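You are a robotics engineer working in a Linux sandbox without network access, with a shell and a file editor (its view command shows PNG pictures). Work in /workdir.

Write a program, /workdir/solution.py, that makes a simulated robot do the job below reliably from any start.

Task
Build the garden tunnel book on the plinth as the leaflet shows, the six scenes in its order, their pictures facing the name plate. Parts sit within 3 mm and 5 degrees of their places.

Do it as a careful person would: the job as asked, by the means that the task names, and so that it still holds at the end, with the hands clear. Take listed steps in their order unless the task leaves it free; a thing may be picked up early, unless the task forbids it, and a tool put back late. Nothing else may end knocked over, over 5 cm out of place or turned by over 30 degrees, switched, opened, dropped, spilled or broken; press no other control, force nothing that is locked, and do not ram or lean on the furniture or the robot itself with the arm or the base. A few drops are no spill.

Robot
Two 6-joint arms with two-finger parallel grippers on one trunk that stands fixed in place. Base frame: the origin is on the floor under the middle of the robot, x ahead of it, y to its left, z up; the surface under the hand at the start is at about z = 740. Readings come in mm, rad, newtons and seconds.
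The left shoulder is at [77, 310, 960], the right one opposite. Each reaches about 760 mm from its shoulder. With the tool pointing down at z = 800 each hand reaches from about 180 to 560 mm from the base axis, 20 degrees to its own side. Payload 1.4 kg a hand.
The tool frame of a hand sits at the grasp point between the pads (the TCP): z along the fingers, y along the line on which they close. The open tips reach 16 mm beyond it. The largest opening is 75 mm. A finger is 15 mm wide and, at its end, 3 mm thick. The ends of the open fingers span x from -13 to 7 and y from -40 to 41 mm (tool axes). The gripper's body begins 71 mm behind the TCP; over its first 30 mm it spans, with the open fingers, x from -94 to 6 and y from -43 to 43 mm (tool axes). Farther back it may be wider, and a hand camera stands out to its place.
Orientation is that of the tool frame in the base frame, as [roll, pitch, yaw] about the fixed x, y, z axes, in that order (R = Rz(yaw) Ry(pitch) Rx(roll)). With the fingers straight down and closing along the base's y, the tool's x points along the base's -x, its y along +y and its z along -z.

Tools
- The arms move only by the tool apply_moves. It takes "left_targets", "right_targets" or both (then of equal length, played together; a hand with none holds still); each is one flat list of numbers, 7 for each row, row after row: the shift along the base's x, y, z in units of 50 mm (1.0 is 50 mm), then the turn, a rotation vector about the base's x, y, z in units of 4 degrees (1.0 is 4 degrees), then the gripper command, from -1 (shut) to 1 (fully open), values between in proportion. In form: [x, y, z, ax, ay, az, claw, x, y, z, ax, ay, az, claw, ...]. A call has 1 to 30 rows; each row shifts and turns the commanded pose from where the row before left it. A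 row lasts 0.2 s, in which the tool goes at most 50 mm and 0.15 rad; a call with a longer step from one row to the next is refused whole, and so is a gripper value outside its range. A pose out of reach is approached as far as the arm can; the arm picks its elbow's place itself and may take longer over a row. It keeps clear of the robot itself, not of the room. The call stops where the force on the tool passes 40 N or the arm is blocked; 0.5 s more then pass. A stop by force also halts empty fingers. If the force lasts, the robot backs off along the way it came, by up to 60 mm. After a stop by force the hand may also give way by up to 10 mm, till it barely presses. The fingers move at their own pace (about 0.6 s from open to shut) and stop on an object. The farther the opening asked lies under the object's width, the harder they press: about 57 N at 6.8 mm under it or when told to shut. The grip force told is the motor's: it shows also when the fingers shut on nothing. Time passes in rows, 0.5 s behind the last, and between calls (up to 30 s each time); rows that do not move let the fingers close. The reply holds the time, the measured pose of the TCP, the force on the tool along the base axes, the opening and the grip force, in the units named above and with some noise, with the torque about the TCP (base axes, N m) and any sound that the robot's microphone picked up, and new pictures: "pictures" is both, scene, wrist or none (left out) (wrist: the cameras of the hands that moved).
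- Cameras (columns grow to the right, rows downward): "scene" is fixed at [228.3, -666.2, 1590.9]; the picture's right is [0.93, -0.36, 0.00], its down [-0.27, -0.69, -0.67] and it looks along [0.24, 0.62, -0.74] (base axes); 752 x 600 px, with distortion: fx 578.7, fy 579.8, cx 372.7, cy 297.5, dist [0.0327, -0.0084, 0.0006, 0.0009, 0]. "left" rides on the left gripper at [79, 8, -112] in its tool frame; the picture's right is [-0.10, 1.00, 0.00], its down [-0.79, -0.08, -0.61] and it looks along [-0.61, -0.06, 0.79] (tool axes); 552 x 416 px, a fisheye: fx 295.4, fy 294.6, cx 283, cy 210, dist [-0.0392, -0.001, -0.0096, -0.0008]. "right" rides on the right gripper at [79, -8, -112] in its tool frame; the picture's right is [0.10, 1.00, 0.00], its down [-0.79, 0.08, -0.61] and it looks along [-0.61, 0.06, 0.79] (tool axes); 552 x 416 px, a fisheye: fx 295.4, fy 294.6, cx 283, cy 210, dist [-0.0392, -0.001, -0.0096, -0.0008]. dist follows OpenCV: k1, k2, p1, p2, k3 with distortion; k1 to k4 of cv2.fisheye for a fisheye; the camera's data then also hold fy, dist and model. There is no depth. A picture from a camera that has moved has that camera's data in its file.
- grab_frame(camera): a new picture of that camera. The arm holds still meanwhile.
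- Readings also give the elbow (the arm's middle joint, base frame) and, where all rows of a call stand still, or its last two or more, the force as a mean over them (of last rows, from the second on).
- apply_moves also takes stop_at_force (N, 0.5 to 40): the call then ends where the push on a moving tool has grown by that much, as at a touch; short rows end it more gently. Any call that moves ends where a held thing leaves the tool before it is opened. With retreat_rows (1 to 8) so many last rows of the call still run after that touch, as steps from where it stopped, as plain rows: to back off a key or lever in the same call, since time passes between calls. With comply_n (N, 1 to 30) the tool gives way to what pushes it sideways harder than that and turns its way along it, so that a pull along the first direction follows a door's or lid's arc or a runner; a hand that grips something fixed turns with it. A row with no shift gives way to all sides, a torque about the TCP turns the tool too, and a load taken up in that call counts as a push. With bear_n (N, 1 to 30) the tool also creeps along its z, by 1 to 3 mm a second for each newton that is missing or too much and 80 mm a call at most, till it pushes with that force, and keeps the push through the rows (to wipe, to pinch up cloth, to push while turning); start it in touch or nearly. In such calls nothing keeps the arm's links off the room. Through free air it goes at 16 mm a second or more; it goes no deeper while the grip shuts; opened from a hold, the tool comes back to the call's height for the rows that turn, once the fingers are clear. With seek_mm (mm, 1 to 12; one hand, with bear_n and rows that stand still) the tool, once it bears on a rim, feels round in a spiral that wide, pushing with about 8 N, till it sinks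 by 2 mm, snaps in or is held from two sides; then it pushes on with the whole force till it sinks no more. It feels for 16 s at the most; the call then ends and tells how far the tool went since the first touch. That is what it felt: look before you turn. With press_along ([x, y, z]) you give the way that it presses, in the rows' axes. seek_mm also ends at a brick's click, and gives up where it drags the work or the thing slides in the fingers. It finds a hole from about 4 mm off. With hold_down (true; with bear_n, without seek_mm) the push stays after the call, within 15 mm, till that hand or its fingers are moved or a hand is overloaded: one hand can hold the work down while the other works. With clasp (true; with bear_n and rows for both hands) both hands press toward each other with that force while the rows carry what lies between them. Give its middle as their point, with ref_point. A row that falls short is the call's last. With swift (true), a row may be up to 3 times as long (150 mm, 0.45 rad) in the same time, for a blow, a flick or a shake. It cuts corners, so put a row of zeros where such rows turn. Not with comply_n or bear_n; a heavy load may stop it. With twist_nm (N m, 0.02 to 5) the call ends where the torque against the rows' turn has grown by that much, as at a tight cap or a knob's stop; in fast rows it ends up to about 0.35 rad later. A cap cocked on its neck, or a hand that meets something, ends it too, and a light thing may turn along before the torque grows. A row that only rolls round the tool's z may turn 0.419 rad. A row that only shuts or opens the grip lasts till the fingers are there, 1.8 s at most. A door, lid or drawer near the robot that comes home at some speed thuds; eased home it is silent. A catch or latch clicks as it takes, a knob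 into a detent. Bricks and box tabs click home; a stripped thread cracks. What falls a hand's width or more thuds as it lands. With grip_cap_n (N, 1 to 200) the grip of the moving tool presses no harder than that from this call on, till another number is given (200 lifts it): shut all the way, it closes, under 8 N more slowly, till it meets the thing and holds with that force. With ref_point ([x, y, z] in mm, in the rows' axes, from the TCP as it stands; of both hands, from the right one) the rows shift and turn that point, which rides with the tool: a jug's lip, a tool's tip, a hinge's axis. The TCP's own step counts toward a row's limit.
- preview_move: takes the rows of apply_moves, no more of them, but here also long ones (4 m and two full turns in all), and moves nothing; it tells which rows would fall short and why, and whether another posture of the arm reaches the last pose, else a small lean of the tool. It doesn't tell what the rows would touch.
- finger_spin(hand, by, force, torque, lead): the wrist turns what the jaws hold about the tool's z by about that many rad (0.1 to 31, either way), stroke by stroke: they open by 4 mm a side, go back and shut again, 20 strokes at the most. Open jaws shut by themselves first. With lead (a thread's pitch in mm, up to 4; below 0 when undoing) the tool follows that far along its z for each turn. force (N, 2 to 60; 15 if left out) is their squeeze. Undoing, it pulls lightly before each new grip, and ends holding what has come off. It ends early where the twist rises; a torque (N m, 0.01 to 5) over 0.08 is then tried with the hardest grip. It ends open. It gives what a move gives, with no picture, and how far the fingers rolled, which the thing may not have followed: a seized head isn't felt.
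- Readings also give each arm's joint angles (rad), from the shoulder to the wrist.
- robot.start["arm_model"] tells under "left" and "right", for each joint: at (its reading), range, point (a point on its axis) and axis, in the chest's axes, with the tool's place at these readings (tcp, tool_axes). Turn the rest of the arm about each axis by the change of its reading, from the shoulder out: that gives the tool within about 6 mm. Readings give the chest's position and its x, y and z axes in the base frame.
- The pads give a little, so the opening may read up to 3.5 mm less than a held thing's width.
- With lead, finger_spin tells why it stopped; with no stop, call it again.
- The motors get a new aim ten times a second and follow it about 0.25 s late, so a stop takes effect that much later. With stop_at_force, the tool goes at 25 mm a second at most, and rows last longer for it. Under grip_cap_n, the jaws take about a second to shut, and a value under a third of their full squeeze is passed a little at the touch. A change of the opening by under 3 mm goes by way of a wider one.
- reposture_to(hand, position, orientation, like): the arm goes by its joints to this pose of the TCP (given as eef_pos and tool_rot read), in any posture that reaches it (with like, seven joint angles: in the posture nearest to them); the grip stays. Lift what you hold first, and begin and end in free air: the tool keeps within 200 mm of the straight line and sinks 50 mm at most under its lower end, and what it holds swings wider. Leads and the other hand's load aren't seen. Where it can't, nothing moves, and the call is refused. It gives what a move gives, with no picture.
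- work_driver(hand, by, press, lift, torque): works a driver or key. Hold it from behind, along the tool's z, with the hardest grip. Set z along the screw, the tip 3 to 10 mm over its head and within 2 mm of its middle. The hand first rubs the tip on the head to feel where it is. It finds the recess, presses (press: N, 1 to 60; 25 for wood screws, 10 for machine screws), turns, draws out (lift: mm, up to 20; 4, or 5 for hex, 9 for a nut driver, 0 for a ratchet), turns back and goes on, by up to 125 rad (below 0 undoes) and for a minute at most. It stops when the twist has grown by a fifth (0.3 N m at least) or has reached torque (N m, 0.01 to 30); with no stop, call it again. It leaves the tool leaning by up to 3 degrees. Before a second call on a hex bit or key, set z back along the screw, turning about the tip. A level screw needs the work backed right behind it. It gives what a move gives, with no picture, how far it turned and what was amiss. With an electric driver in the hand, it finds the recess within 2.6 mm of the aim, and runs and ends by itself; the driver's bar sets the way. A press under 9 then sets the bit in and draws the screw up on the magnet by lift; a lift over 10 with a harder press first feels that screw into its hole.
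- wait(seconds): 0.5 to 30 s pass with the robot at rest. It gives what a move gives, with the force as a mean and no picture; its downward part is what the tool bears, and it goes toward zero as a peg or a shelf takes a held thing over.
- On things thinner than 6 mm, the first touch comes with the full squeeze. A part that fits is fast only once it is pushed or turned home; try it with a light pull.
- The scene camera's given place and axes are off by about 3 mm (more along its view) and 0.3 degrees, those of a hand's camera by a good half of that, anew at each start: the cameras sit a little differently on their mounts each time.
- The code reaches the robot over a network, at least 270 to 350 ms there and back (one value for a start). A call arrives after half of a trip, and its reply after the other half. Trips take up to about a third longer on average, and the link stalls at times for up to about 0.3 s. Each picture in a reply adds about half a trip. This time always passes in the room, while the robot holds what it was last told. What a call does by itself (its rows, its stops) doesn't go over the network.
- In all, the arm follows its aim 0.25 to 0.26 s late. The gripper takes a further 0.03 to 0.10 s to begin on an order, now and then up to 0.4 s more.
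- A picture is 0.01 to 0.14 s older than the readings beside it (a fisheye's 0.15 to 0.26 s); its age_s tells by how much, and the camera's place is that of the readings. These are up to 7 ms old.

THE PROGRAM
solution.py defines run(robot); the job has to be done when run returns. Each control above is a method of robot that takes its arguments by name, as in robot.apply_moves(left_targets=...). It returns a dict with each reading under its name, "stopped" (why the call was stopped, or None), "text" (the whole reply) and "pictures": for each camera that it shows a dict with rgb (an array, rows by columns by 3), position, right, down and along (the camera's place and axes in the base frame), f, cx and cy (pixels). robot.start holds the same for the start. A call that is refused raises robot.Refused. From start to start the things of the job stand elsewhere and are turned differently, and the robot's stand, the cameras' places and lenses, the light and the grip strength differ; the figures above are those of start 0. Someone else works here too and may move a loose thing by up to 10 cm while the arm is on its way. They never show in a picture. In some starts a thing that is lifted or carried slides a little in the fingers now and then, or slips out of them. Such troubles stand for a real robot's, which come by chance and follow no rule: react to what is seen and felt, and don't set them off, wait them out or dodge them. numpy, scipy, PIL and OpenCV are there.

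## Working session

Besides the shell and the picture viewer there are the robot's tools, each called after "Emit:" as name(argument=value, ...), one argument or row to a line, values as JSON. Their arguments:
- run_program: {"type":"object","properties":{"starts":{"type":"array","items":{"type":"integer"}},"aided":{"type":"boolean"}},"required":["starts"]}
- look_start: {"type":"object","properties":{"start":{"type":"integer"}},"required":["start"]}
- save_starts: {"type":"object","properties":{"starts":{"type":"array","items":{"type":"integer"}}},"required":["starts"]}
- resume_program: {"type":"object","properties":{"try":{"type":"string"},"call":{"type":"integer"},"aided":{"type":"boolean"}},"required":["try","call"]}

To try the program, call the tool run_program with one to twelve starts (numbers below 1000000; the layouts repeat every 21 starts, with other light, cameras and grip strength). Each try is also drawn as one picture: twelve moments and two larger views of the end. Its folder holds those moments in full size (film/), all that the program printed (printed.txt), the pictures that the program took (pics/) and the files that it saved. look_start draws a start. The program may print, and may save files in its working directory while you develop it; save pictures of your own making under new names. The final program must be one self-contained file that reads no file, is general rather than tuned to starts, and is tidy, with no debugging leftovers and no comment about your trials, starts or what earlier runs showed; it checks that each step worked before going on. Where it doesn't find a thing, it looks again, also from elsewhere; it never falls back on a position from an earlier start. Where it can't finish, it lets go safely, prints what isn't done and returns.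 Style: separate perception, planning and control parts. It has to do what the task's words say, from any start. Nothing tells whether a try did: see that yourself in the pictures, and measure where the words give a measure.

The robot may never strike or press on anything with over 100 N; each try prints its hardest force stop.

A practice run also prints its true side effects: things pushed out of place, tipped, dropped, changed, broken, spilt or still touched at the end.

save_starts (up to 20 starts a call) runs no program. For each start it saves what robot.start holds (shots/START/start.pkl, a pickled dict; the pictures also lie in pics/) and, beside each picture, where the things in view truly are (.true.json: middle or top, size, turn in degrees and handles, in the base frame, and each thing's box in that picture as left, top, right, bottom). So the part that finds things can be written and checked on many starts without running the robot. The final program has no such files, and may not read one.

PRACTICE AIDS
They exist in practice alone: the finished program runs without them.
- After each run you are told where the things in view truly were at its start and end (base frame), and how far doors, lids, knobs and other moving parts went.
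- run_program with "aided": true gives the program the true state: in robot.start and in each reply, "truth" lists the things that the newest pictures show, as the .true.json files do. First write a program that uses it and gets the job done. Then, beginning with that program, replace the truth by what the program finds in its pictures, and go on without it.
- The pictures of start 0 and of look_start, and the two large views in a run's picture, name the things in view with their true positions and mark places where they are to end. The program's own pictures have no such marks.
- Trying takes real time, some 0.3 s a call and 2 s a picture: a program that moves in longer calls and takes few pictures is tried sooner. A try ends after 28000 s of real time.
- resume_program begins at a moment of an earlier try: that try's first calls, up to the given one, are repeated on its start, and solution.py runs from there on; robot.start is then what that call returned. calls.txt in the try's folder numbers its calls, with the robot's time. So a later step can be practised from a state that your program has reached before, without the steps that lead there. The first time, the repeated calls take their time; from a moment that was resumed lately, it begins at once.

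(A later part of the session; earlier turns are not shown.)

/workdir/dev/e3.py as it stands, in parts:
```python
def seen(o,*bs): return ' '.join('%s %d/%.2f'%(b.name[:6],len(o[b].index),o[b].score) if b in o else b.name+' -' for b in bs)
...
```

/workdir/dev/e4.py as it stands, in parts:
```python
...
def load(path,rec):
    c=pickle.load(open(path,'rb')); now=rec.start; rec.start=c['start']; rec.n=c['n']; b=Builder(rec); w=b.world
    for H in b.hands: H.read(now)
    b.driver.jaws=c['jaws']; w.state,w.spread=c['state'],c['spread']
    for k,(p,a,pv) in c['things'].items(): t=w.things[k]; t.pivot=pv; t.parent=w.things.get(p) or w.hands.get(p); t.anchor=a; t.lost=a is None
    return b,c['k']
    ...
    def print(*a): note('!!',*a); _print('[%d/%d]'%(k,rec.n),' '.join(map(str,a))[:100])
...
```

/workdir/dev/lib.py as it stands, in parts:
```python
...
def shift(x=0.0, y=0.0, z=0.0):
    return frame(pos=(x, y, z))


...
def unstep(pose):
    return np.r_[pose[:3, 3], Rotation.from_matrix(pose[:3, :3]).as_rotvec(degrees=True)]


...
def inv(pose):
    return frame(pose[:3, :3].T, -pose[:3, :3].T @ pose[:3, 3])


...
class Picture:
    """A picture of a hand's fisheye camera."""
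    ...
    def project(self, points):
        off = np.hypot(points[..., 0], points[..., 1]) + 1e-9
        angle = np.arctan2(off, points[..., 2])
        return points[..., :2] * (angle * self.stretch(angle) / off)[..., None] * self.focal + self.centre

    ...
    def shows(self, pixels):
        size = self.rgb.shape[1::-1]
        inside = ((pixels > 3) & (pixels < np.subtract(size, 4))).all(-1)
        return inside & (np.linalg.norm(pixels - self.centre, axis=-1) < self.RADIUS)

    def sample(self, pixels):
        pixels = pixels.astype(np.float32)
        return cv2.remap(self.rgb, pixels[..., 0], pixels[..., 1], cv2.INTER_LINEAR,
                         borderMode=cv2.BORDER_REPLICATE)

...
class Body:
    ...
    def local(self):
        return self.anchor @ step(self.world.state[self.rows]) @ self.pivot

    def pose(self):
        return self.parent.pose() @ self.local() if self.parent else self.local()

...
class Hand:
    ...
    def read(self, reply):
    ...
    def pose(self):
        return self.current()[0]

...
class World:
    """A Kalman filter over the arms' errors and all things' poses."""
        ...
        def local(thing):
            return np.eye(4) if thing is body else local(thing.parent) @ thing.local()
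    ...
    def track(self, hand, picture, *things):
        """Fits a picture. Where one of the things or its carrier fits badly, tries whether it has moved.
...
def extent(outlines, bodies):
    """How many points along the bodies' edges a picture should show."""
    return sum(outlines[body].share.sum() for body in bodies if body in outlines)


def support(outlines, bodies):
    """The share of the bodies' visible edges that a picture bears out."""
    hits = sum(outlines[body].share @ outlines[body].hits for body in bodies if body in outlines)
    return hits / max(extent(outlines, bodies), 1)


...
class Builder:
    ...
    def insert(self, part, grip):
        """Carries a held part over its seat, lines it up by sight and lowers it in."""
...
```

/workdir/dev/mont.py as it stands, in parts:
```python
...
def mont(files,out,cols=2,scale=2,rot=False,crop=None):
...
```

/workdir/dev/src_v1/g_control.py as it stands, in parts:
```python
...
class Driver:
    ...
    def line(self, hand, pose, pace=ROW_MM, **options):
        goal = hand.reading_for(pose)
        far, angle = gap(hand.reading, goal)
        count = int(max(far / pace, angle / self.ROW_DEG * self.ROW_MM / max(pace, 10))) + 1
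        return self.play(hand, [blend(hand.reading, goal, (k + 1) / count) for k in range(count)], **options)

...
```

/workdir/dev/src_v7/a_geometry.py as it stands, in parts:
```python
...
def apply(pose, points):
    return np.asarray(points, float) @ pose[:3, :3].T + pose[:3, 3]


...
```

```bash
cd /workdir; cat src/f_planning.py src/g_control.py
```

```text
# ---------------------------------------------------------------- planning: grips and seats

TIP = 15.0     # from the tool's grasp point to the fingertips
EMPTY = 0.4    # fingers that are nearer to each other hold nothing
ROOM = 0.04    # the least distance of a joint from its limit


@dataclasses.dataclass(eq=False)
class Handle:
    """Where fingertips take a thing: x lies along the pads, y across them, and they come down along z."""
    pose: np.ndarray
    width: float
    below: float                       # how far it lies under the thing's top
    play: float                        # the gap on either side as the fingers come
    ease: float = 3.5                  # the same as they leave
    squeeze: float = 100               # N at the most
    tilts: range = range(-15, 36, 5)   # how the hand may tilt about y
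    leans: range = range(25)           # how the thing may be tipped about x

    @property
    def opening(self):
        return self.width + 2 * self.play

    @property
    def parting(self):
        return self.width + 2 * self.ease

    def tool(self, flip, tilt):
        return self.pose @ turn(z=flip) @ turn(y=-tilt) @ DOWN @ shift(z=-TIP)

    def fits(self, opening):
        return max(EMPTY, self.width - 3.5) < opening < self.width + 2.5


RIMS = [Handle(shift(x, 0, 17) @ turn(z=90), 17, 9, 2.8) for x in both(65.5)]
TAB = Handle(shift(z=89) @ turn(z=90), 8, 11, 8)   # holds a wall that has slid down in the fingers


def tab_ends(angle):
    """The narrow sides of a wall's tab, for fingers that come at an angle and rest on the wall's top."""
    slope = np.sin(np.radians(angle))
    pose = shift(-3 * slope, 0, 90.3 + 6.3 * abs(slope)) @ turn(y=angle)
    return Handle(pose, 40, 10, 8, tilts=range(1), leans=range(1))


def handles_of(part):
    if part.name in SCENES:
        return [Handle(shift(z=58), 2.2, 16, 9, squeeze=30)]
    if part.name == "crest":
        return [Handle(shift(z=28), 4, 19, 10, squeeze=30)]
    if part.name == "roof":
        return [Handle(shift(z=11.5), 24, 11, 12)]
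    fallen = [] if part.parent else [tab_ends(angle) for angle in range(-70, 71, 5)]
    return [Handle(shift(3.5, 0, 52) @ turn(z=90), 15, 48, 8, ease=8)] + fallen


class Seat:
    """Where a part belongs. Its mouth is the pose at which the part begins to enter, between its guides."""

    def __init__(self, carrier, local, depth, guides=(), slack=1.3):
        self.carrier, self.local, self.depth, self.guides, self.slack = carrier, local, depth, guides, slack

    def mouth(self):
        pose = (self.carrier.pose() if self.carrier else np.eye(4)) @ self.local @ shift(z=self.depth)
        if self.guides:
            a, b = (apply(inv(pose) @ body.pose(), point) for body, point in self.guides)
            pose = pose @ shift(*(a + b)[:2] / 2) @ turn(z=np.degrees(np.arctan((a - b)[1] / (a - b)[0])))
        return pose

    def pose(self):
        return self.mouth() @ shift(z=-self.depth)

    def offset(self, part):
        """How far the part's foot is off sideways, and how high it is above the mouth."""
        foot = part.shape.vertices[part.shape.vertices[:, 2] < 0.1]
        offsets = apply(inv(self.mouth()) @ part.pose(), foot) - foot
        return float(np.abs(offsets[:, :2]).max()), float(offsets[:, 2].mean())

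    def holds(self, part):
        if part.parent is not self.carrier:
            return False
        off, above = self.offset(part)
        return off < self.slack + 1.5 and above + self.depth < self.slack + 1.2


def seats_of(world, name):
    things = world.things
    plinth = things["plinth"]
    walls = [things[wall] for wall in WALLS if things[wall].parent is plinth and wall != name]
    if name in SCENES:
        y = 40 - 16 * SCENES.index(name)
        guides = [(wall, (4, y * np.sign(wall.local()[1, 1]), 88)) for wall in walls]
        return [Seat(plinth, shift(0, y, 26), 76, guides)]
    if name == "roof":
        guides = [(wall, (0, 0, 98)) for wall in walls]
        return [Seat(plinth, shift(z=102) @ turn(z=yaw), 10, guides) for yaw in (0, 180)]
    if name == "crest":
        roof = things["roof"]
        return [Seat(roof, turn(z=0 if roof.local()[0, 0] > 0 else 180) @ shift(z=6), 16, slack=0.8)]
    slots = [turn(z=yaw) @ shift(-53, 0, 12) for yaw in (0, 180)]
    return [Seat(plinth, slot, 14) for slot in slots if all(gap(slot, wall.local())[0] > 50 for wall in walls)]


def seated(world, part):
    return part.root().name == "plinth" and any(seat.holds(part) for seat in seats_of(world, part.name))


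class Grip:
    """A hand's way to hold a handle."""

    def __init__(self, hand, handle, flip, tilt, seat=None):
        self.hand, self.handle, self.flip, self.tilt, self.seat = hand, handle, flip, tilt, seat
        self.name = "%s flip %d tilt %d" % (hand.side, flip, tilt)  # DEV

    @property
    def held(self):
        """The tool's pose on the thing."""
        return self.handle.tool(self.flip, self.tilt)

    def tipped(self, pose):
        """A thing's pose, tipped about its foot as far as the arm's reach demands; the angle; the joints' room."""
        def tip(lean):
            return pose @ step(np.r_[0, 0, 0, lean * self.handle.pose[:3, 0]])

        way = max((-1, 1), key=lambda sign: self.hand.arm.room(tip(5 * sign) @ self.held))
        for lean in self.handle.leans:
            tool = tip(way * lean) @ self.held
            room = room_at(self.hand, tool, shift(z=10) @ tool)
            if room > ROOM or room < -1.5:
                break
        return tip(way * lean), lean, room

    def settled(self, part):
        """The part's pose in the hand, once the pads have shut on it where it stands."""
        axes = frame(self.handle.pose[:3, :3])
        off = unstep(inv(axes) @ self.held @ inv(self.hand.pose()) @ part.pose() @ axes)
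        return inv(self.held) @ axes @ step(off * (1, 0, 1, 0, 1, 0)) @ inv(axes)

    def reaches(self, seat, slant):
        """Whether the hand can bring its part into a seat, tipped by no more than a slant."""
        _, lean, room = self.tipped(seat.mouth())
        return lean <= slant and room > ROOM and room_at(self.hand, seat.pose() @ self.held) > 0


def room_at(hand, *poses):
    """How far the joints stay from their limits at these poses, both truly and as they are read."""
    return hand.arm.room(*poses, *map(hand.reading_for, poses))


def hand_points(hand, opening):
    """Points on the gripper and its camera, in the tool's frame."""
    fingers = [finger.shape.points[::3] + (0, sign * opening / 2, 0) for finger, sign in zip(hand.fingers, (-1, 1))]
    lens = hand.camera.anchor[:3, 3] + corners((-10, 22), both(15), (-25, 6))
    return np.concatenate(fingers + [hand.shape.points[::3], lens])


def distance_to(bodies, points):
    """About how far points stay from the bodies, up to 40 mm."""
    least = 40
    for body in bodies:
        local = apply(inv(body.pose()), points)
        local = local[((local > body.shape.low - 40) & (local < body.shape.high + 40)).all(1)]
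        if len(local):
            least = min(least, body.shape.clearance(local).min())
    return least


def clearance(world, points, spared=()):
    """How far points stay from the table and from all things but the spared ones."""
    bodies = [body for body in world.placed() if body not in spared]
    return min(points[:, 2].min() - TABLE, distance_to(bodies, points))


def plan_grip(world, part, seats):
    """The easiest way to take a part and bring it to one of its seats."""
    pose, options = part.pose(), []
    upward = [handle for handle in handles_of(part) if (pose @ handle.pose)[2, 2] > 0.6]
    ways = [(handle, tilt) for handle in upward for tilt in handle.tilts]
    for hand, flip, (handle, tilt) in itertools.product(world.hands.values(), (0, 180), ways):
        grip = Grip(hand, handle, flip, tilt)
        taken, lean, room = grip.tipped(pose)
        if room < ROOM or clearance(world, apply(taken @ grip.held, hand_points(hand, handle.opening)), [part]) < 2:
            continue
        for seat in seats:
            low, points = seat.pose() @ grip.held, hand_points(hand, handle.parting)
            if room_at(hand, low) < ROOM or clearance(world, apply(low, points), [part]) < 1.5:
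                continue
            _, slant, far = grip.tipped(seat.mouth())
            if slant <= 5 and far > ROOM:
                cost = abs(tilt - 8) / 10 + (lean + slant) / 2 + 10 * max(0, 0.15 - room) + 10 * max(0, 0.25 - far)
                options.append((cost - 2 * handle.pose[2, 2], Grip(hand, handle, flip, tilt, seat)))
    return cheapest(options)


def cheapest(options):
    return min(options, key=lambda option: option[0], default=(0, None))[1]


# ---------------------------------------------------------------- planning: the plinth's place

REACH = 400.0   # from an arm's foot: here its wrist can turn the two walls to face each other


def askew(world, pose):
    """By how much a pose of the plinth is turned from the line on which the walls are brought."""
    board = world.things["wall board"].pose()[:3, 3]
    base = min((hand.arm.base for hand in world.hands.values()), key=lambda base: np.linalg.norm(board - base))
    return (heading(pose) - np.degrees(np.arctan2(pose[1, 3] - base[1], pose[0, 3] - base[0])) + 90) % 180 - 90


def within_reach(world):
    pose = world.things["plinth"].pose()
    return abs(askew(world, pose)) < 9 and all(
        abs(np.linalg.norm(pose[:2, 3] - hand.arm.base[:2]) - REACH) < 30 for hand in world.hands.values())


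def swept(body, poses):
    """Points round the body's foot at each of these poses."""
    foot = body.shape.points[body.shape.points[:, 2] < 2][::2] * (1, 1, 0) + (0, 0, BOARD_TOP / 2)
    return np.concatenate([apply(pose, foot) for pose in poses])


def plan_slide(world):
    """Poses through which the plinth slides to where both arms reach it, clear of the boards."""
    plinth, options = world.things["plinth"], []
    start, base = plinth.pose(), world.hands["left"].arm.base
    ideal = base[0] + np.sqrt(REACH ** 2 - base[1] ** 2)
    for x, y, late in itertools.product((0, -12, 12), (0, -12, 12, -24, 24), (1, 2, 3)):
        way = (ideal + x, y) - start[:2, 3]
        yaw = -askew(world, shift(*way) @ start)
        path = [shift(share * way[0], share ** late * way[1]) @ start @ turn(z=share ** late * yaw)
                for share in np.linspace(0, 1, 13)[1:]]
        board, roof = (distance_to([world.things[name] for name in names], swept(plinth, path[2:]))
                       for names in (BOARDS, ["roof"]))
        options.append((np.hypot(x, y) + late + 4 * max(0, 25 - board) + 2 * max(0, 25 - max(roof, 0)), path))
    return cheapest(options)


def plan_drag(world, path):
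    """The grip on the plinth's rim that gets farthest along a path, and the poses that it gets to."""
    plinth, options = world.things["plinth"], []
    for hand, rim, flip, tilt in itertools.product(world.hands.values(), RIMS, (0, 180), range(-10, 31, 5)):
        tool, points = rim.tool(flip, tilt), hand_points(hand, rim.opening)
        room, count = room_at(hand, shift(z=12) @ plinth.pose() @ tool), -1
        for pose in [plinth.pose()] + path:
            here = room_at(hand, pose @ tool)
            if min(here, room) < ROOM or clearance(world, apply(pose @ tool, points), [plinth]) < 5:
                break
            room, count = min(room, here), count + 1
        if count > 1:
            cost = abs(tilt) / 10 + 10 * max(0, 0.3 - room) - 10 * count
            options.append((cost, (Grip(hand, rim, flip, tilt), path[:count])))
    return cheapest(options) or (None, [])


def free_seats(world, part, path):
    """Places on the table, near a part, at which it is out of the way of the plinth's path and of all else."""
    others = [body for body in world.placed() if body is not part]
    lane = swept(world.things["plinth"], path)
    poses = [shift(x, y, TABLE) @ turn(z=heading(part.pose()) + yaw)
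             for x, y, yaw in itertools.product((320, 360), range(-320, 321, 40), (0, 90))]
    poses = [pose for pose in poses if distance_to(others, swept(part, [pose])) > 15
             and np.linalg.norm(lane - pose[:3, 3], axis=1).min() > 130]
    return [Seat(None, pose, 0, slack=8) for pose in sorted(poses, key=lambda pose: gap(pose, part.pose())[0])[:8]]


# ---------------------------------------------------------------- planning: paths and views

RUNG = 12.0    # the step in which hands rise and sink
APART = 20.0   # the least distance between the arms on their ways
TIPS = np.array([[0, 0, TIP]])
UP = np.array([0, 0, 1.0])


def rise(hand, pose, load, height, way=UP):
    """Poses that lift the tool until its load is above a height. The hand leans as its reach demands."""
    middle = apply(pose, (load.min(0) + load.max(0)) / 2)
    out = apply(pose, Arm.WRIST)[:2] - hand.arm.base[:2]
    axis = np.array([out[1], -out[0], 0]) / np.linalg.norm(out)
    path, lean = [], 0

    def rung(angle):
        return shift(*middle) @ step(np.r_[RUNG * len(path) * way, angle * axis]) @ shift(*-middle) @ pose

    while not path or apply(path[-1], load)[:, 2].min() < height:
        angles = lean + np.array(sorted(range(50, -51, -1), key=abs))
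        lean = next((angle for angle in angles if room_at(hand, rung(angle)) > ROOM), lean)
        path.append(rung(lean))
    return path


def ladder(hand, pose, far, way=UP):
    """Poses from one upward, until the fingertips have gone that far."""
    return rise(hand, pose, TIPS, apply(pose, TIPS)[0, 2] + (far - 0.5) * way[2], way)


def bridge(hand, start, goal, load):
    """Poses between two others, by way of the joints, on which the load keeps its height."""
    a, b = hand.arm.solve(start)[0], hand.arm.solve(goal)[0]
    count = int(np.abs(b - a).max() / 0.05) + 1
    floor = min(apply(pose, load)[:, 2].min() for pose in (start, goal))
    path = [hand.arm.chain(a + (b - a) * k / count)[0] for k in range(1, count)]
    return [shift(z=max(0, floor - apply(pose, load)[:, 2].min())) @ pose for pose in path]


def route(world, hand, goal):
    """Three legs of poses that take the tool up, over all things and down to a pose."""
    part = world.held(hand)
    load = np.array(corners(both(7), both(hand.opening / 2 + 3), (TIP,)))
    if part:
        load = apply(part.local(), part.shape.vertices)
    tops = [body.outer()[:, 2].max() for body in world.placed() if not isinstance(body.parent, Hand)]
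    height = 20 + (max(tops) if not world.missing() else TABLE + 150)
    up, down = rise(hand, hand.pose(), load, height), rise(hand, goal, load, height)
    return [up[1:], bridge(hand, up[-1], down[-1], load) + down[-1:], down[-2::-1]]


def rest_pose(hand):
    return shift(280, 1.2 * hand.arm.base[1], 950) @ DOWN


def arm_balls(hand, pose):
    """Centres and radii of balls that cover a hand and its forearm."""
    joints = hand.arm.chain(hand.arm.solve(pose)[0])[1]
    own = apply(pose, [(-10, 0, -15), (-45, 0, -85), (-45, 0, -150), (25, 0, -135), (85, 0, -122)])
    return np.r_[own, np.linspace(joints[2], joints[3], 5), joints[4:5]], np.r_[40, 65, 45, 25, 25, [50] * 6]


def arms_apart(hand, pose, other, other_pose):
    (a, a_radii), (b, b_radii) = arm_balls(hand, pose), arm_balls(other, other_pose)
    return (np.linalg.norm(a[:, None] - b, axis=2) - a_radii[:, None] - b_radii).min()


def leeway(world, hand, goal):
    """How far a hand's route to a pose stays from the other arm."""
    other = world.other(hand)
    return min(arms_apart(hand, pose, other, other.pose()) for leg in route(world, hand, goal) for pose in leg)


def view_pose(target, yaw, pitch, distance, aim):
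    """A tool pose whose camera sees the target by an angle off the fingers' direction."""
    pose = turn(z=yaw) @ turn(y=-pitch) @ DOWN
    ray = np.array([-np.sin(np.radians(aim)), 0, np.cos(np.radians(aim))])
    return shift(*target) @ pose @ shift(*-(distance * ray + (79, 0, -112)))


def plan_overview(hand, spot, yaw):
    """Where a hand looks down on a spot of the table as steeply as it can; the yaw counts toward the other hand."""
    for pitch, distance in itertools.product(range(0, 41, 5), (350, 320)):
        pose = view_pose((*spot, TABLE), -yaw * np.sign(hand.arm.base[1]), pitch, distance, 17)
        if room_at(hand, pose) > 0.1:
            return pose
    return None


def plan_watch(world, hand, target, facing, tools):
    """Where a hand has a good view of a face while the other hand takes these poses."""
    options = []
    for yaw, pitch, distance in itertools.product(range(10, 131, 15), (45, 35, 25), (280, 310, 340, 380)):
        pose = view_pose(target, -yaw * np.sign(hand.arm.base[1]), pitch, distance, 22)
        ray = (target - apply(pose, (79, 0, -112))) / distance
        options.append((min(abs(ray @ facing), 0.7) - distance / 500, len(options), pose))
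    for _, _, pose in sorted(options, reverse=True):
        if (room_at(hand, pose) > 0.1 and min(arms_apart(hand, pose, world.other(hand), tool) for tool in tools) > 25
                and clearance(world, apply(pose, hand_points(hand, 75))) > 30 and leeway(world, hand, pose) > APART):
            return pose
    return None


# ---------------------------------------------------------------- control: moving the hands

class Trouble(Exception):
    """A step has not worked."""


def change(a, b):
    """The shift and turn from one pose to another, in the base's axes."""
    return np.r_[b[:3, 3] - a[:3, 3], Rotation.from_matrix(b[:3, :3] @ a[:3, :3].T).as_rotvec(degrees=True)]


class Driver:
    """Moves the hands to true poses and hands the readings on to the estimate."""
    ROW_MM, ROW_DEG, OPEN = 40.0, 7.5, 75.0

    def __init__(self, robot, world):
        self.robot, self.world = robot, world
        self.jaws = {side: self.OPEN for side in SIDES}
        self.lag = {side: np.zeros(6) for side in SIDES}

    def call(self, control, **arguments):
        try:
            return control(**arguments)
        except self.robot.Refused as refusal:
            raise Trouble(f"the robot has refused: {refusal}") from None

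    def play(self, hand, readings, rest=1, **options):
        """Sends the steps along these readings, and then rows that stand still."""
        goals = [hand.reading] + readings
        goals += goals[-1:] * rest
        steps = [change(a, b) for a, b in zip(goals, goals[1:])]
        rows = [[*six[:3] / 50, *six[3:] / 4, 2 * self.jaws[hand.side] / self.OPEN - 1] for six in steps]
        for first in range(0, len(rows), 30):
            goal = goals[min(first + 30, len(rows))]
            targets = {hand.side + "_targets": np.ravel(rows[first:first + 30]).tolist()}
            reply = self.call(self.robot.apply_moves, **targets, **options)
            for each in self.world.hands.values():
                each.read(reply)
            remark(reply, hand, goal)  # DEV
            if reply["stopped"]:
                self.lag[hand.side] = np.zeros(6)
                raise Trouble(f"the {hand.side} arm has stopped: {reply['stopped']}")
            if gap(hand.reading, goal)[0] > 45:
                raise Trouble(f"the {hand.side} hand has not got to its place")
        self.lag[hand.side] += change(hand.reading, goals[-1])

    def follow(self, hand, *legs):
        """Plays the legs of a path with as few rows as keep close to it, pausing at the end of each."""
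        rows = [hand.reading]
        for leg in filter(None, legs):
            fine = rows[-1:]
            for reading in map(hand.reading_for, leg):
                start = fine[-1]
                far, angle = gap(start, reading)
                count = int(max(far / self.ROW_MM, angle / self.ROW_DEG) * 4) + 1
                fine += [blend(start, reading, (k + 1) / count) for k in range(count)]
            for here, after in zip(fine[1:], fine[2:]):
                far, angle = gap(rows[-1], after)
                bend = gap(rows[-1], here)[0] + gap(here, after)[0] - far
                if far > self.ROW_MM or angle > self.ROW_DEG or bend > 0.7:
                    rows.append(here)
            rows += fine[-1:] * 2
        self.play(hand, rows[1:], rest=0)

    def glide(self, hand, poses, pace, **options):
        """Moves the tool in straight lines through true poses, by so many mm a row."""
        rows = [hand.reading]
        for pose in poses:
            start, goal = rows[-1], hand.reading_for(pose)
            far, angle = gap(start, goal)
            count = int(max(far / pace, angle / 2.5)) + 1
            rows += [blend(start, goal, (k + 1) / count) for k in range(count)]
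        self.play(hand, rows[1:], **options)

    def lift(self, hand, far):
        path = ladder(hand, hand.pose(), far)[1:]
        try:
            self.follow(hand, path)
        except Trouble:   # a finger that brushes what it has let go of ends the move
            if self.world.held(hand):
                raise
            self.follow(hand, path[-1:])

    def park(self, hand):
        if gap(hand.pose(), rest_pose(hand))[0] > 40:
            self.follow(hand, *route(self.world, hand, rest_pose(hand)))

    def make_way(self, hand):
        """Parks a hand; first the other one, if that is in its way."""
        other = self.world.other(hand)
        if leeway(self.world, hand, rest_pose(hand)) < min(0, leeway(self.world, other, rest_pose(other))):
            self.park(other)
        self.park(hand)

    def travel(self, hand, pose, opening=None, legs=3):
        """Takes the tool up, over all things and down to a pose; the other hand makes way if it has to.
        The jaws change only when they are up."""
        if leeway(self.world, hand, pose) < APART:
            self.make_way(self.world.other(hand))
        path = route(self.world, hand, pose)[:legs]
        if opening is not None and opening != self.jaws[hand.side]:
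            self.follow(hand, path.pop(0))
            self.jaws[hand.side] = opening
        self.follow(hand, *path)

    def set_jaws(self, hand, opening, **options):
        self.jaws[hand.side] = opening
        self.play(hand, [], rest=2, **options)
        self.lag[hand.side] = np.zeros(6)

    def relax(self, hand, sink):
        """Takes back the pull that the soft joints have built up since the jaws were set, and sinks a little."""
        back, pose = shift(z=-sink) @ step(-self.lag[hand.side]), hand.pose()
        self.follow(hand, [frame(back[:3, :3] @ pose[:3, :3], pose[:3, 3] + back[:3, 3])])

    def snap(self, hand):
        return Picture(self.call(self.robot.grab_frame, camera=hand.side)["pictures"][hand.side])
```

```bash
cd /workdir; ls runs/036_start154/pics/*.png | sed -n '1,400p' | awk -F/ '{print $NF}' | awk -F_ '$1>=315 && $1<=350' | tr '\n' ' '; echo; cat runs/036_start154/printed.txt; sed -n '312,350p' runs/036_start154/calls.txt | cut -c1-150; cat dev/mont.py
```

```text
315_left.png 316_right.png 318_left.png 319_right.png 322_left.png 323_right.png 327_left.png 328_right.png 330_left.png 331_right.png 334_left.png 335_right.png 337_left.png 338_right.png 340_left.png 341_right.png 344_left.png 345_right.png 348_left.png 
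the cream has not gone in
the roof is not to be seen where it was put
312 584.0 s apply_moves
313 585.2 s apply_moves
314 585.6 s grab_frame
315 591.4 s apply_moves
316 593.1 s apply_moves
317 597.5 s apply_moves
318 599.2 s apply_moves
319 603.8 s apply_moves
320 604.1 s grab_frame
321 605.3 s grab_frame
322 609.9 s apply_moves
323 610.2 s grab_frame
324 613.9 s grab_frame
325 619.2 s apply_moves
326 619.5 s grab_frame
327 623.4 s grab_frame
328 628.5 s apply_moves
329 628.9 s grab_frame
330 632.8 s grab_frame
331 638.1 s apply_moves
332 638.5 s grab_frame
333 639.5 s grab_frame
334 642.0 s apply_moves
335 642.3 s grab_frame
336 643.1 s grab_frame
337 645.8 s apply_moves
338 646.1 s grab_frame
339 647.0 s grab_frame
340 648.8 s apply_moves
341 649.1 s grab_frame
342 650.0 s grab_frame
343 652.4 s apply_moves
344 653.8 s apply_moves
345 654.1 s grab_frame
346 662.7 s apply_moves
347 666.4 s apply_moves
348 666.7 s grab_frame
349 673.5 s apply_moves
350 673.8 s grab_frame
import cv2,sys,numpy as np
def mont(files,out,cols=2,scale=2,rot=False,crop=None):
    ims=[]
    for f in files:
        im=cv2.imread(f) if isinstance(f,str) else f
        if crop: im=im[crop[1]:crop[3],crop[0]:crop[2]]
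        if rot: im=im[::-1,::-1]
        im=cv2.resize(im,None,fx=scale,fy=scale,interpolation=cv2.INTER_CUBIC)
        if isinstance(f,str): cv2.putText(im,f.split('/')[-1],(5,18),0,0.6,(0,255,255),1)
        ims.append(im)
    H=max(i.shape[0] for i in ims);W=max(i.shape[1] for i in ims)
    ims=[np.pad(i,((0,H-i.shape[0]),(0,W-i.shape[1]),(0,0))) for i in ims]
    while len(ims)%cols: ims.append(np.zeros_like(ims[0]))
    cv2.imwrite(out,np.vstack([np.hstack(ims[i:i+cols]) for i in range(0,len(ims),cols)]))
if __name__=='__main__':
    mont(sys.argv[4:],sys.argv[1],int(sys.argv[2]),float(sys.argv[3]))
```

```bash
cd /workdir; P=runs/036_start154/pics; python dev/mont.py dev/v/m1.png 3 1.2 $P/315_left.png $P/316_right.png $P/318_left.png $P/319_right.png $P/322_left.png $P/323_right.png $P/327_left.png $P/328_right.png $P/345_right.png
```

```text
(no output)
```

View /workdir/dev/v/m1.png

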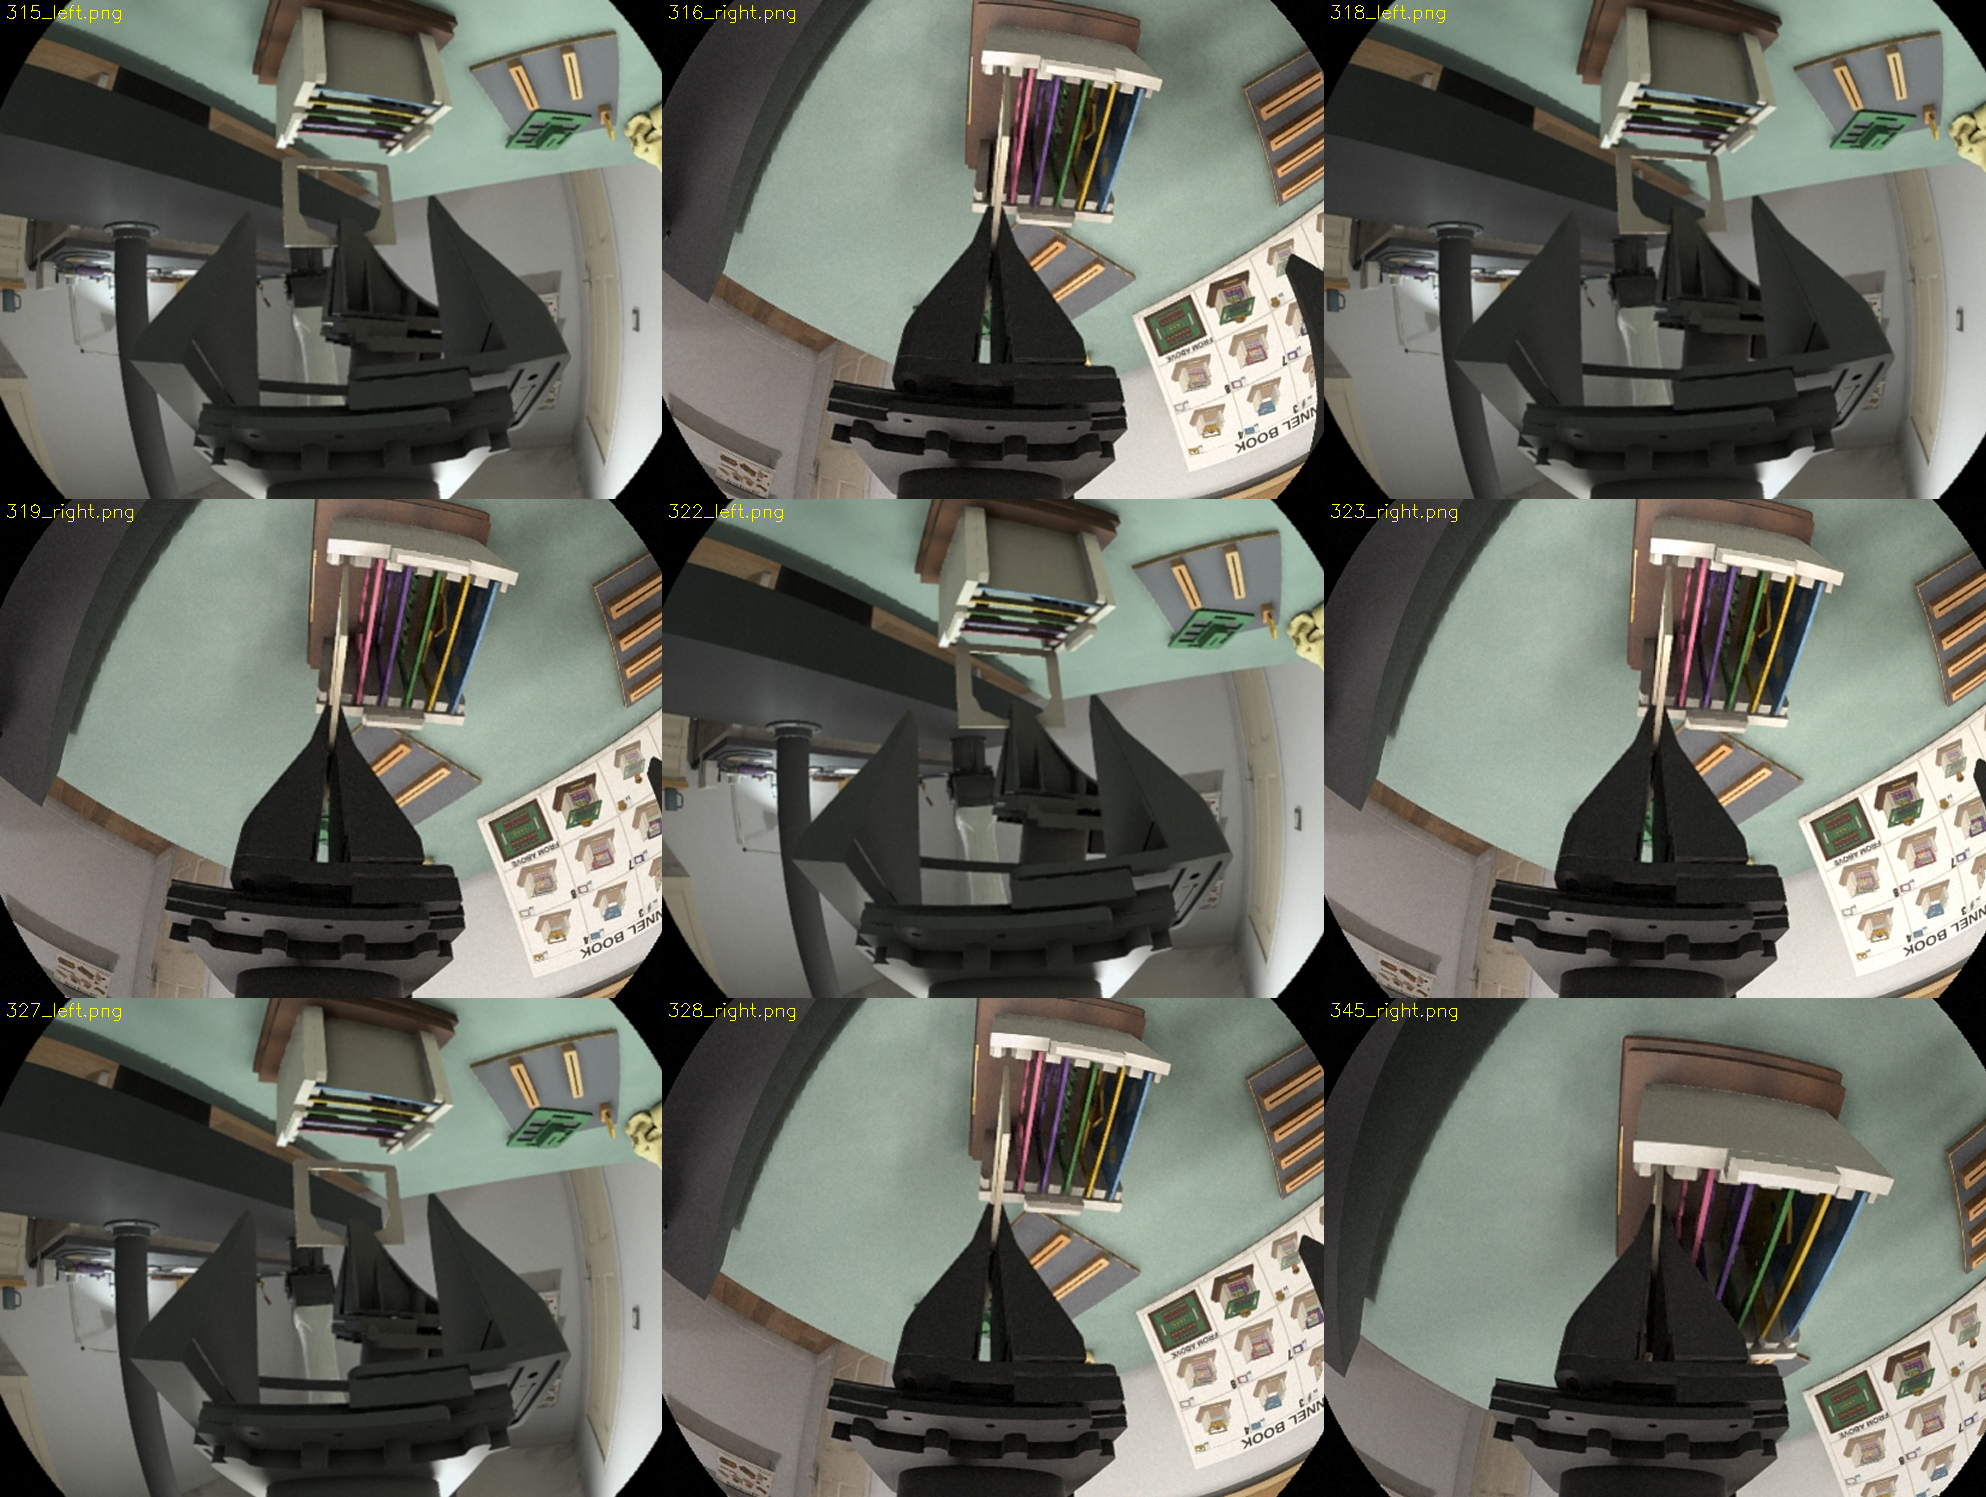

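```bash
cd /workdir; cat dev/build.py dev/sub.py; ls runs/*/looks.pkl; cp dev/lib.py dev/lib_b.py
cat > dev/t65.py <<'EOF'
# perturbs the in-hand pose before the first watcher look at each held scene; prints the error left
import sys,pickle,importlib,glob,numpy as np
sys.path.insert(0,'/workdir/dev')
L=importlib.import_module(sys.argv[1]); L.note=lambda *a:None; L.scores=lambda o:''
def setup(w,rec):
    for H in w.hands.values(): H.read(rec['reply'])
    w.state,w.spread=rec['state'].copy(),rec['spread'].copy()
    for k,(p,a,pv,lost) in rec['places'].items():
        t=w.things[k]; t.parent=w.things.get(p) or w.hands.get(p); t.anchor=a; t.pivot=pv; t.lost=lost
if __name__=='__main__':
  for f in sys.argv[2:]:
    start,R=pickle.load(open('/workdir/runs/%s/looks.pkl'%f,'rb')); w=L.World(start); seen=set()
    for rec in R:
        n=rec['things'][0]
        if n in L.SCENES and rec['parent'] in L.SIDES and rec['side']!=rec['parent'] and n not in seen:
            seen.add(n); part=w.things[n]; pic=L.Picture(rec['data']); out=[]; ref=None
            for d in (0,-7,-4,4,7):
                setup(w,rec); part.anchor=part.anchor@L.shift(x=d)
                o=w.track(w.hands[rec['side']],pic,*[w.things[k] for k in rec['things']])
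                T=L.inv(w.things['plinth'].pose())@part.pose()
                if ref is None: ref=T; e=L.unstep(L.inv(rec['after'])@part.local())
                else: e=L.unstep(L.inv(ref)@T)
                out.append('%5.1f %5.1f (%3d/%2d)'%(e[0],e[2],L.extent(o,[part]),100*L.support(o,[part])))
            print(f,'%-6s'%n,rec['side'][0],' |'.join(out),flush=True)
EOF
(python dev/t65.py lib_b 037_start154 034_start91 034_start141 034_start136 > /tmp/c.txt 2>&1 &  python dev/t65.py lib_b 034_start140 034_start84 034_start88 034_start114 > /tmp/d.txt 2>&1; wait); cat /tmp/c.txt /tmp/d.txt
```

```text
"""build.py [experiment.py]: concatenates src into dev/lib.py and solution.py"""
import sys,glob,re
src=''.join(open(f).read() for f in sorted(glob.glob('/workdir/src/[a-z]_*.py')))
open('/workdir/dev/lib.py','w').write(src)
if len(sys.argv)>1:
    if sys.argv[1]=='final': out=''.join(l for l in src.splitlines(True) if not l.rstrip().endswith('# DEV'))
    else: out=src+'\n\n'+'\n\n'.join(open(f).read() for f in sys.argv[1:])
    open('/workdir/solution.py','w').write(out)
def sub(f,*pairs):
    f='/workdir/'+f; s=open(f).read()
    for a,b in pairs:
        assert s.count(a)==1,(f,a,s.count(a)); s=s.replace(a,b)
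    open(f,'w').write(s)
def cut(f,a,b,new):
    f='/workdir/'+f; s=open(f).read(); assert s.count(a)==1,(a,s.count(a)); i=s.index(a); j=s.index(b,i) if b else len(s); open(f,'w').write(s[:i]+new+s[j:])
runs/034_start114/looks.pkl
runs/034_start123/looks.pkl
runs/034_start136/looks.pkl
runs/034_start140/looks.pkl
runs/034_start141/looks.pkl
runs/034_start64/looks.pkl
runs/034_start84/looks.pkl
runs/034_start88/looks.pkl
runs/034_start91/looks.pkl
runs/037_start154/looks.pkl
037_start154 blue   r  -0.0   0.0 (124/99) |  0.3   0.1 (123/99) | -0.1  -0.0 (125/99) |  0.2   0.1 (124/99) |  0.4   0.1 (122/98)
037_start154 yellow r  -0.0   0.0 (207/90) | -0.3  -0.0 (208/89) | -0.2  -0.1 (204/89) |  0.2   0.0 (202/90) |  0.4   0.1 (200/88)
037_start154 green  r   0.0   0.0 (226/78) | -0.3  -0.1 (224/78) | -0.2  -0.0 (223/78) |  0.2   0.0 (228/79) |  0.3   0.1 (226/80)
037_start154 purple l  -0.0   0.0 ( 84/82) |  0.1  -0.1 ( 81/84) | -0.1   0.5 ( 84/78) |  0.4  -0.3 ( 84/84) |  0.9  -0.6 ( 85/82)
037_start154 pink   r  -0.0  -0.0 (183/86) | -0.3  -0.1 (186/85) | -0.2  -0.0 (185/85) |  0.2   0.0 (189/84) |  0.4   0.1 (188/85)
037_start154 cream  l  -0.0   0.0 (123/33) | -5.3   0.5 (117/51) | -4.5  -0.0 (134/57) | -4.5  -0.1 (149/62) |  8.4  -0.1 (136/38)
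034_start91 blue   r  -0.0  -0.0 (129/96) | -0.3  -0.1 (130/95) | -0.2  -0.0 (129/96) |  0.2   0.0 (130/95) |  0.4   0.1 (131/93)
034_start91 yellow r  -0.0   0.0 (193/89) | -0.2  -0.1 (197/88) | -0.1  -0.1 (195/88) |  0.1   0.1 (194/88) |  0.2   0.1 (193/88)
034_start91 green  r   0.0  -0.0 (185/59) | -0.3  -1.5 (177/62) |  0.1  -1.2 (177/65) |  0.2   0.1 (175/63) |  1.2  -0.5 (196/75)
034_start91 purple l   0.0  -0.0 ( 86/91) | -0.7   0.5 ( 85/92) | -0.3   0.2 ( 84/94) |  0.4  -0.2 ( 84/91) |  0.6  -0.4 ( 84/84)
034_start91 pink   r  -0.0  -0.0 (191/89) | -0.4  -0.1 (187/88) | -0.2  -0.0 (188/87) |  0.3   0.0 (200/90) |  0.4   0.1 (196/89)
034_start91 cream  l   0.0  -0.0 (149/61) | -5.6   0.0 (152/40) | -0.3   0.1 (149/62) |  4.7   0.0 (149/43) |  8.1   0.0 (147/43)
034_start141 blue   r   0.0   0.0 ( 63/73) | -0.3   0.1 ( 64/73) | -0.7   0.2 ( 63/74) |  0.6  -0.2 ( 64/74) |  0.1   0.0 ( 65/73)
034_start141 yellow r   0.0  -0.0 (130/74) | -0.4   0.2 (132/77) | -0.3   0.1 (133/78) |  0.2  -0.0 (132/77) |  0.3  -0.1 (133/78)
034_start141 green  r  -0.0  -0.0 (327/90) |-10.9  -0.0 (275/61) | -0.0   0.0 (325/91) |  0.0  -0.0 (324/90) | 10.9   0.1 (289/55)
034_start141 purple l   0.0  -0.0 (139/77) | -0.6  -0.1 (136/78) | -0.4  -0.1 (136/76) | -0.2  -0.6 (146/76) | -0.1  -0.1 (145/73)
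034_start141 pink   r  -0.0  -0.0 (134/91) | -0.3   0.1 (132/91) | -0.2   0.1 (133/91) |  0.2  -0.1 (131/91) |  8.2   0.0 (132/50)
034_start141 cream  l  -0.0  -0.0 (139/53) | -0.3   0.1 (148/48) | -0.2  -0.1 (141/51) |  0.2  -0.5 (153/51) | -0.3  -0.6 (155/53)
034_start136 blue   r  -0.0   0.0 (126/94) | -0.4  -0.1 (129/87) | -0.2  -0.0 (128/88) |  0.2   0.0 (126/95) |  0.3   0.1 (125/95)
034_start136 yellow r   0.0   0.0 (200/90) | -0.3  -0.1 (205/89) | -0.2  -0.1 (203/89) |  0.2   0.0 (204/89) |  0.3   0.1 (203/89)
034_start136 green  r   0.0  -0.0 (226/77) | -0.2   0.1 (239/78) | -0.1   0.1 (239/78) |  0.2   0.1 (236/79) |  0.3   0.1 (240/81)
034_start136 purple l   0.0   0.0 (105/96) | -0.6   0.4 (100/95) | -0.4   0.2 ( 99/95) |  0.4  -0.2 (102/96) | -0.1   0.1 (101/96)
034_start136 pink   r   0.0   0.0 (194/88) | -0.2  -0.1 (199/86) | -0.1  -0.0 (195/87) |  0.2   0.0 (195/88) |  0.3   0.1 (195/88)
034_start136 cream  l   0.0  -0.0 (209/35) | -7.4   3.2 (207/ 8) | -0.1  -0.1 (209/35) |  0.3  -0.1 (205/35) |  7.2  -0.2 (152/31)
034_start140 blue   r   0.0   0.0 (104/96) | -0.3  -0.1 (107/95) | -0.2  -0.1 (104/96) |  0.1   0.0 (101/96) |  0.1  -0.1 (114/96)
034_start140 yellow r  -0.0  -0.0 (202/86) | -0.3   0.1 (204/86) | -0.1   0.1 (203/86) |  0.3   0.1 (206/87) |  0.5   0.2 (205/88)
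034_start140 green  r   0.0   0.0 (216/74) | -0.3  -0.1 (215/73) | -0.2  -0.0 (212/74) |  0.2   0.0 (216/74) |  0.3   0.1 (213/74)
034_start140 purple l  -0.0   0.0 (157/64) | -1.0   0.6 (160/63) | -0.6   0.4 (160/64) |  0.5  -0.3 (152/65) |  0.9  -0.6 (152/64)
034_start140 pink   r   0.0   0.0 (205/89) | -0.4  -0.1 (206/86) | -0.2  -0.0 (204/86) |  0.5   0.1 (203/88) |  0.8   0.1 (199/86)
034_start140 cream  l  -0.0   0.0 (123/72) | -1.3   0.4 (114/70) | -0.4   0.1 (127/73) | -0.4   0.1 (113/72) | -0.3   0.1 (114/71)
034_start84 blue   r   0.0  -0.0 ( 90/87) | -7.1   0.0 ( 92/54) | -4.7   0.0 ( 91/53) |  0.7  -0.1 ( 90/88) |  6.1  -0.0 ( 92/53)
034_start84 yellow r  -0.0  -0.0 (260/64) | -0.1  -0.0 (258/65) | -0.1  -0.0 (261/65) |  0.1   0.0 (258/65) |  0.1   0.0 (259/65)
034_start84 green  r   0.0   0.0 (312/76) | -0.1   0.0 (312/76) | -0.0   0.0 (311/76) |  0.0  -0.0 (304/76) |  0.0  -0.0 (303/77)
034_start84 purple l  -0.0   0.0 (144/90) |  0.1   0.1 (134/90) | -0.2  -0.1 (143/91) |  0.3   0.1 (146/90) |  0.5   0.1 (148/90)
034_start84 pink   r   0.0  -0.0 (135/88) | -7.6   0.0 (138/51) | -0.2   0.0 (137/90) |  0.2  -0.0 (139/89) |  6.6   0.0 (136/50)
034_start84 cream  l  -0.0   0.0 (150/62) | -0.2  -0.1 (149/63) | -0.1  -0.0 (149/63) |  0.1  -0.0 (149/63) |  0.1  -0.1 (147/62)
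034_start88 blue   r  -0.0  -0.0 ( 81/84) |  0.1  -0.3 ( 81/86) |  0.1  -0.3 ( 83/83) |  0.4  -0.1 ( 81/84) |  0.2  -0.3 ( 84/84)
034_start88 yellow r  -0.0   0.0 (255/70) | -0.1  -0.0 (258/69) | -0.1   0.0 (256/69) |  0.1  -0.0 (257/69) |  0.1  -0.0 (256/69)
034_start88 green  r   0.0  -0.0 (294/78) | -0.1   0.0 (290/78) | -0.0   0.0 (289/77) |  0.1  -0.0 (300/77) | -0.0   0.0 (293/77)
034_start88 purple l   0.0  -0.0 (116/91) | -0.5  -0.3 (135/81) | -0.3  -0.1 (130/86) |  0.3   0.2 (116/91) |  0.5   0.3 (117/90)
034_start88 pink   r   0.0  -0.0 (141/92) | -0.3   0.1 (136/93) | -0.2   0.1 (140/92) |  0.2  -0.1 (139/92) |  0.3  -0.1 (139/92)
034_start88 cream  l  -0.0  -0.0 (145/77) | -0.2   0.1 (143/73) | -0.1   0.0 (147/75) |  0.4   0.2 (140/74) | -0.4   0.1 (117/56)
034_start114 blue   r   0.0  -0.0 (106/97) | -0.4  -0.2 (107/96) | -0.2  -0.1 (107/95) |  0.2   0.1 (103/98) |  0.4   0.1 ( 98/99)
034_start114 yellow r  -0.0   0.0 (194/86) | -1.0   0.6 (198/75) | -0.8   0.6 (194/75) | -0.5   0.5 (194/78) | -0.4   0.5 (191/80)
034_start114 green  r   0.0   0.0 (226/67) | -0.2  -0.0 (230/67) | -0.1  -0.0 (230/67) |  0.2   0.1 (224/66) |  0.3  -0.2 (236/72)
034_start114 purple l  -0.0   0.0 (145/53) | -0.5   0.1 (147/49) | -0.3   0.1 (147/52) |  0.4  -0.1 (146/53) | -0.1   0.1 (145/52)
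034_start114 pink   r   0.0   0.0 (168/86) | -0.4   0.0 (169/82) | -0.3   0.0 (171/83) |  0.2   0.0 (168/85) |  0.4   0.0 (172/87)
034_start114 cream  l  -0.0   0.0 (121/53) |  0.3  -0.5 (112/57) |  0.4  -0.4 (112/57) | -3.3   4.4 (154/32) | -1.1   4.2 (152/30)
```

```bash
cd /workdir; cat src/a_geometry.py | head -60; cat > dev/t66.py <<'EOF'
# lays watcher pictures on the table plane to see where the mat ends
import sys,pickle,numpy as np,cv2
sys.path.insert(0,'/workdir/dev'); sys.argv[1:1]=['lib_b']
from t65 import *
from mont import mont
ims=[]
for f in sys.argv[2:]:
    start,R=pickle.load(open('/workdir/runs/%s/looks.pkl'%f,'rb')); w=L.World(start)
    for name in ('cream','pink'):
        rec=next(r for r in R if r['things'][0]==name and r['parent'] in L.SIDES and r['side']!=r['parent']); setup(w,rec)
        pic=L.Picture(rec['data']); cam=w.hands[rec['side']].camera.pose()
        xs,ys=np.meshgrid(np.arange(900,-100,-4),np.arange(900,-900,-4),indexing='ij'); P=np.stack([xs,ys,0*xs+L.TABLE],-1).astype(float)
        uv=pic.project(L.apply(L.inv(cam),P)); im=np.clip(pic.sample(uv)*pic.shows(uv)[...,None],0,255).astype(np.uint8)[...,::-1].copy()
        for x in (200,715): cv2.line(im,(0,(900-x)//4),(450,(900-x)//4),(0,0,255),1)
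        for y in (-680,680): cv2.line(im,((900-y)//4,0),((900-y)//4,250),(0,0,255),1)
        ims.append(im)
mont(ims,'/workdir/dev/v/m1.png',4,1)
EOF
python dev/t66.py 037_start154 034_start91 034_start141 034_start136 034_start140 034_start84 034_start88 034_start114
```

```text
"""Builds the garden tunnel book: two walls, six scenes, the roof and the crest.

Perception keeps one estimate of all parts and of both arms' errors, and corrects it by
fitting the parts' edges to each picture. Planning picks grips that the arms can reach.
Control moves the hands by that estimate. Lengths are in mm, angles in degrees, joints in rad.
"""
import dataclasses
import functools
import itertools

import cv2
import numpy as np
from scipy.spatial import ConvexHull
from scipy.spatial.transform import Rotation

SIDES = ("left", "right")
TABLE = 740.0


# ---------------------------------------------------------------- geometry

def frame(rot=np.eye(3), pos=(0, 0, 0)):
    pose = np.eye(4)
    pose[:3, :3], pose[:3, 3] = rot, pos
    return pose


def shift(x=0.0, y=0.0, z=0.0):
    return frame(pos=(x, y, z))


def step(six):
    """The pose of a shift and a rotation vector."""
    return frame(cv2.Rodrigues(np.radians(np.asarray(six[3:], float)))[0], six[:3])


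def unstep(pose):
    return np.r_[pose[:3, 3], Rotation.from_matrix(pose[:3, :3]).as_rotvec(degrees=True)]


def turn(x=0.0, y=0.0, z=0.0):
    return step((0, 0, 0, x, y, z))


def inv(pose):
    return frame(pose[:3, :3].T, -pose[:3, :3].T @ pose[:3, 3])


def apply(pose, points):
    return np.asarray(points, float) @ pose[:3, :3].T + pose[:3, 3]


def skew(v):
    return np.array([[0, -v[2], v[1]], [v[2], 0, -v[0]], [-v[1], v[0], 0]])


def adjoint(pose):
    """Turns a small motion given in a pose's own axes into one of the base frame."""
    rot = pose[:3, :3]
    return np.block([[rot, np.radians(skew(pose[:3, 3]) @ rot)], [np.zeros((3, 3)), rot]])
```

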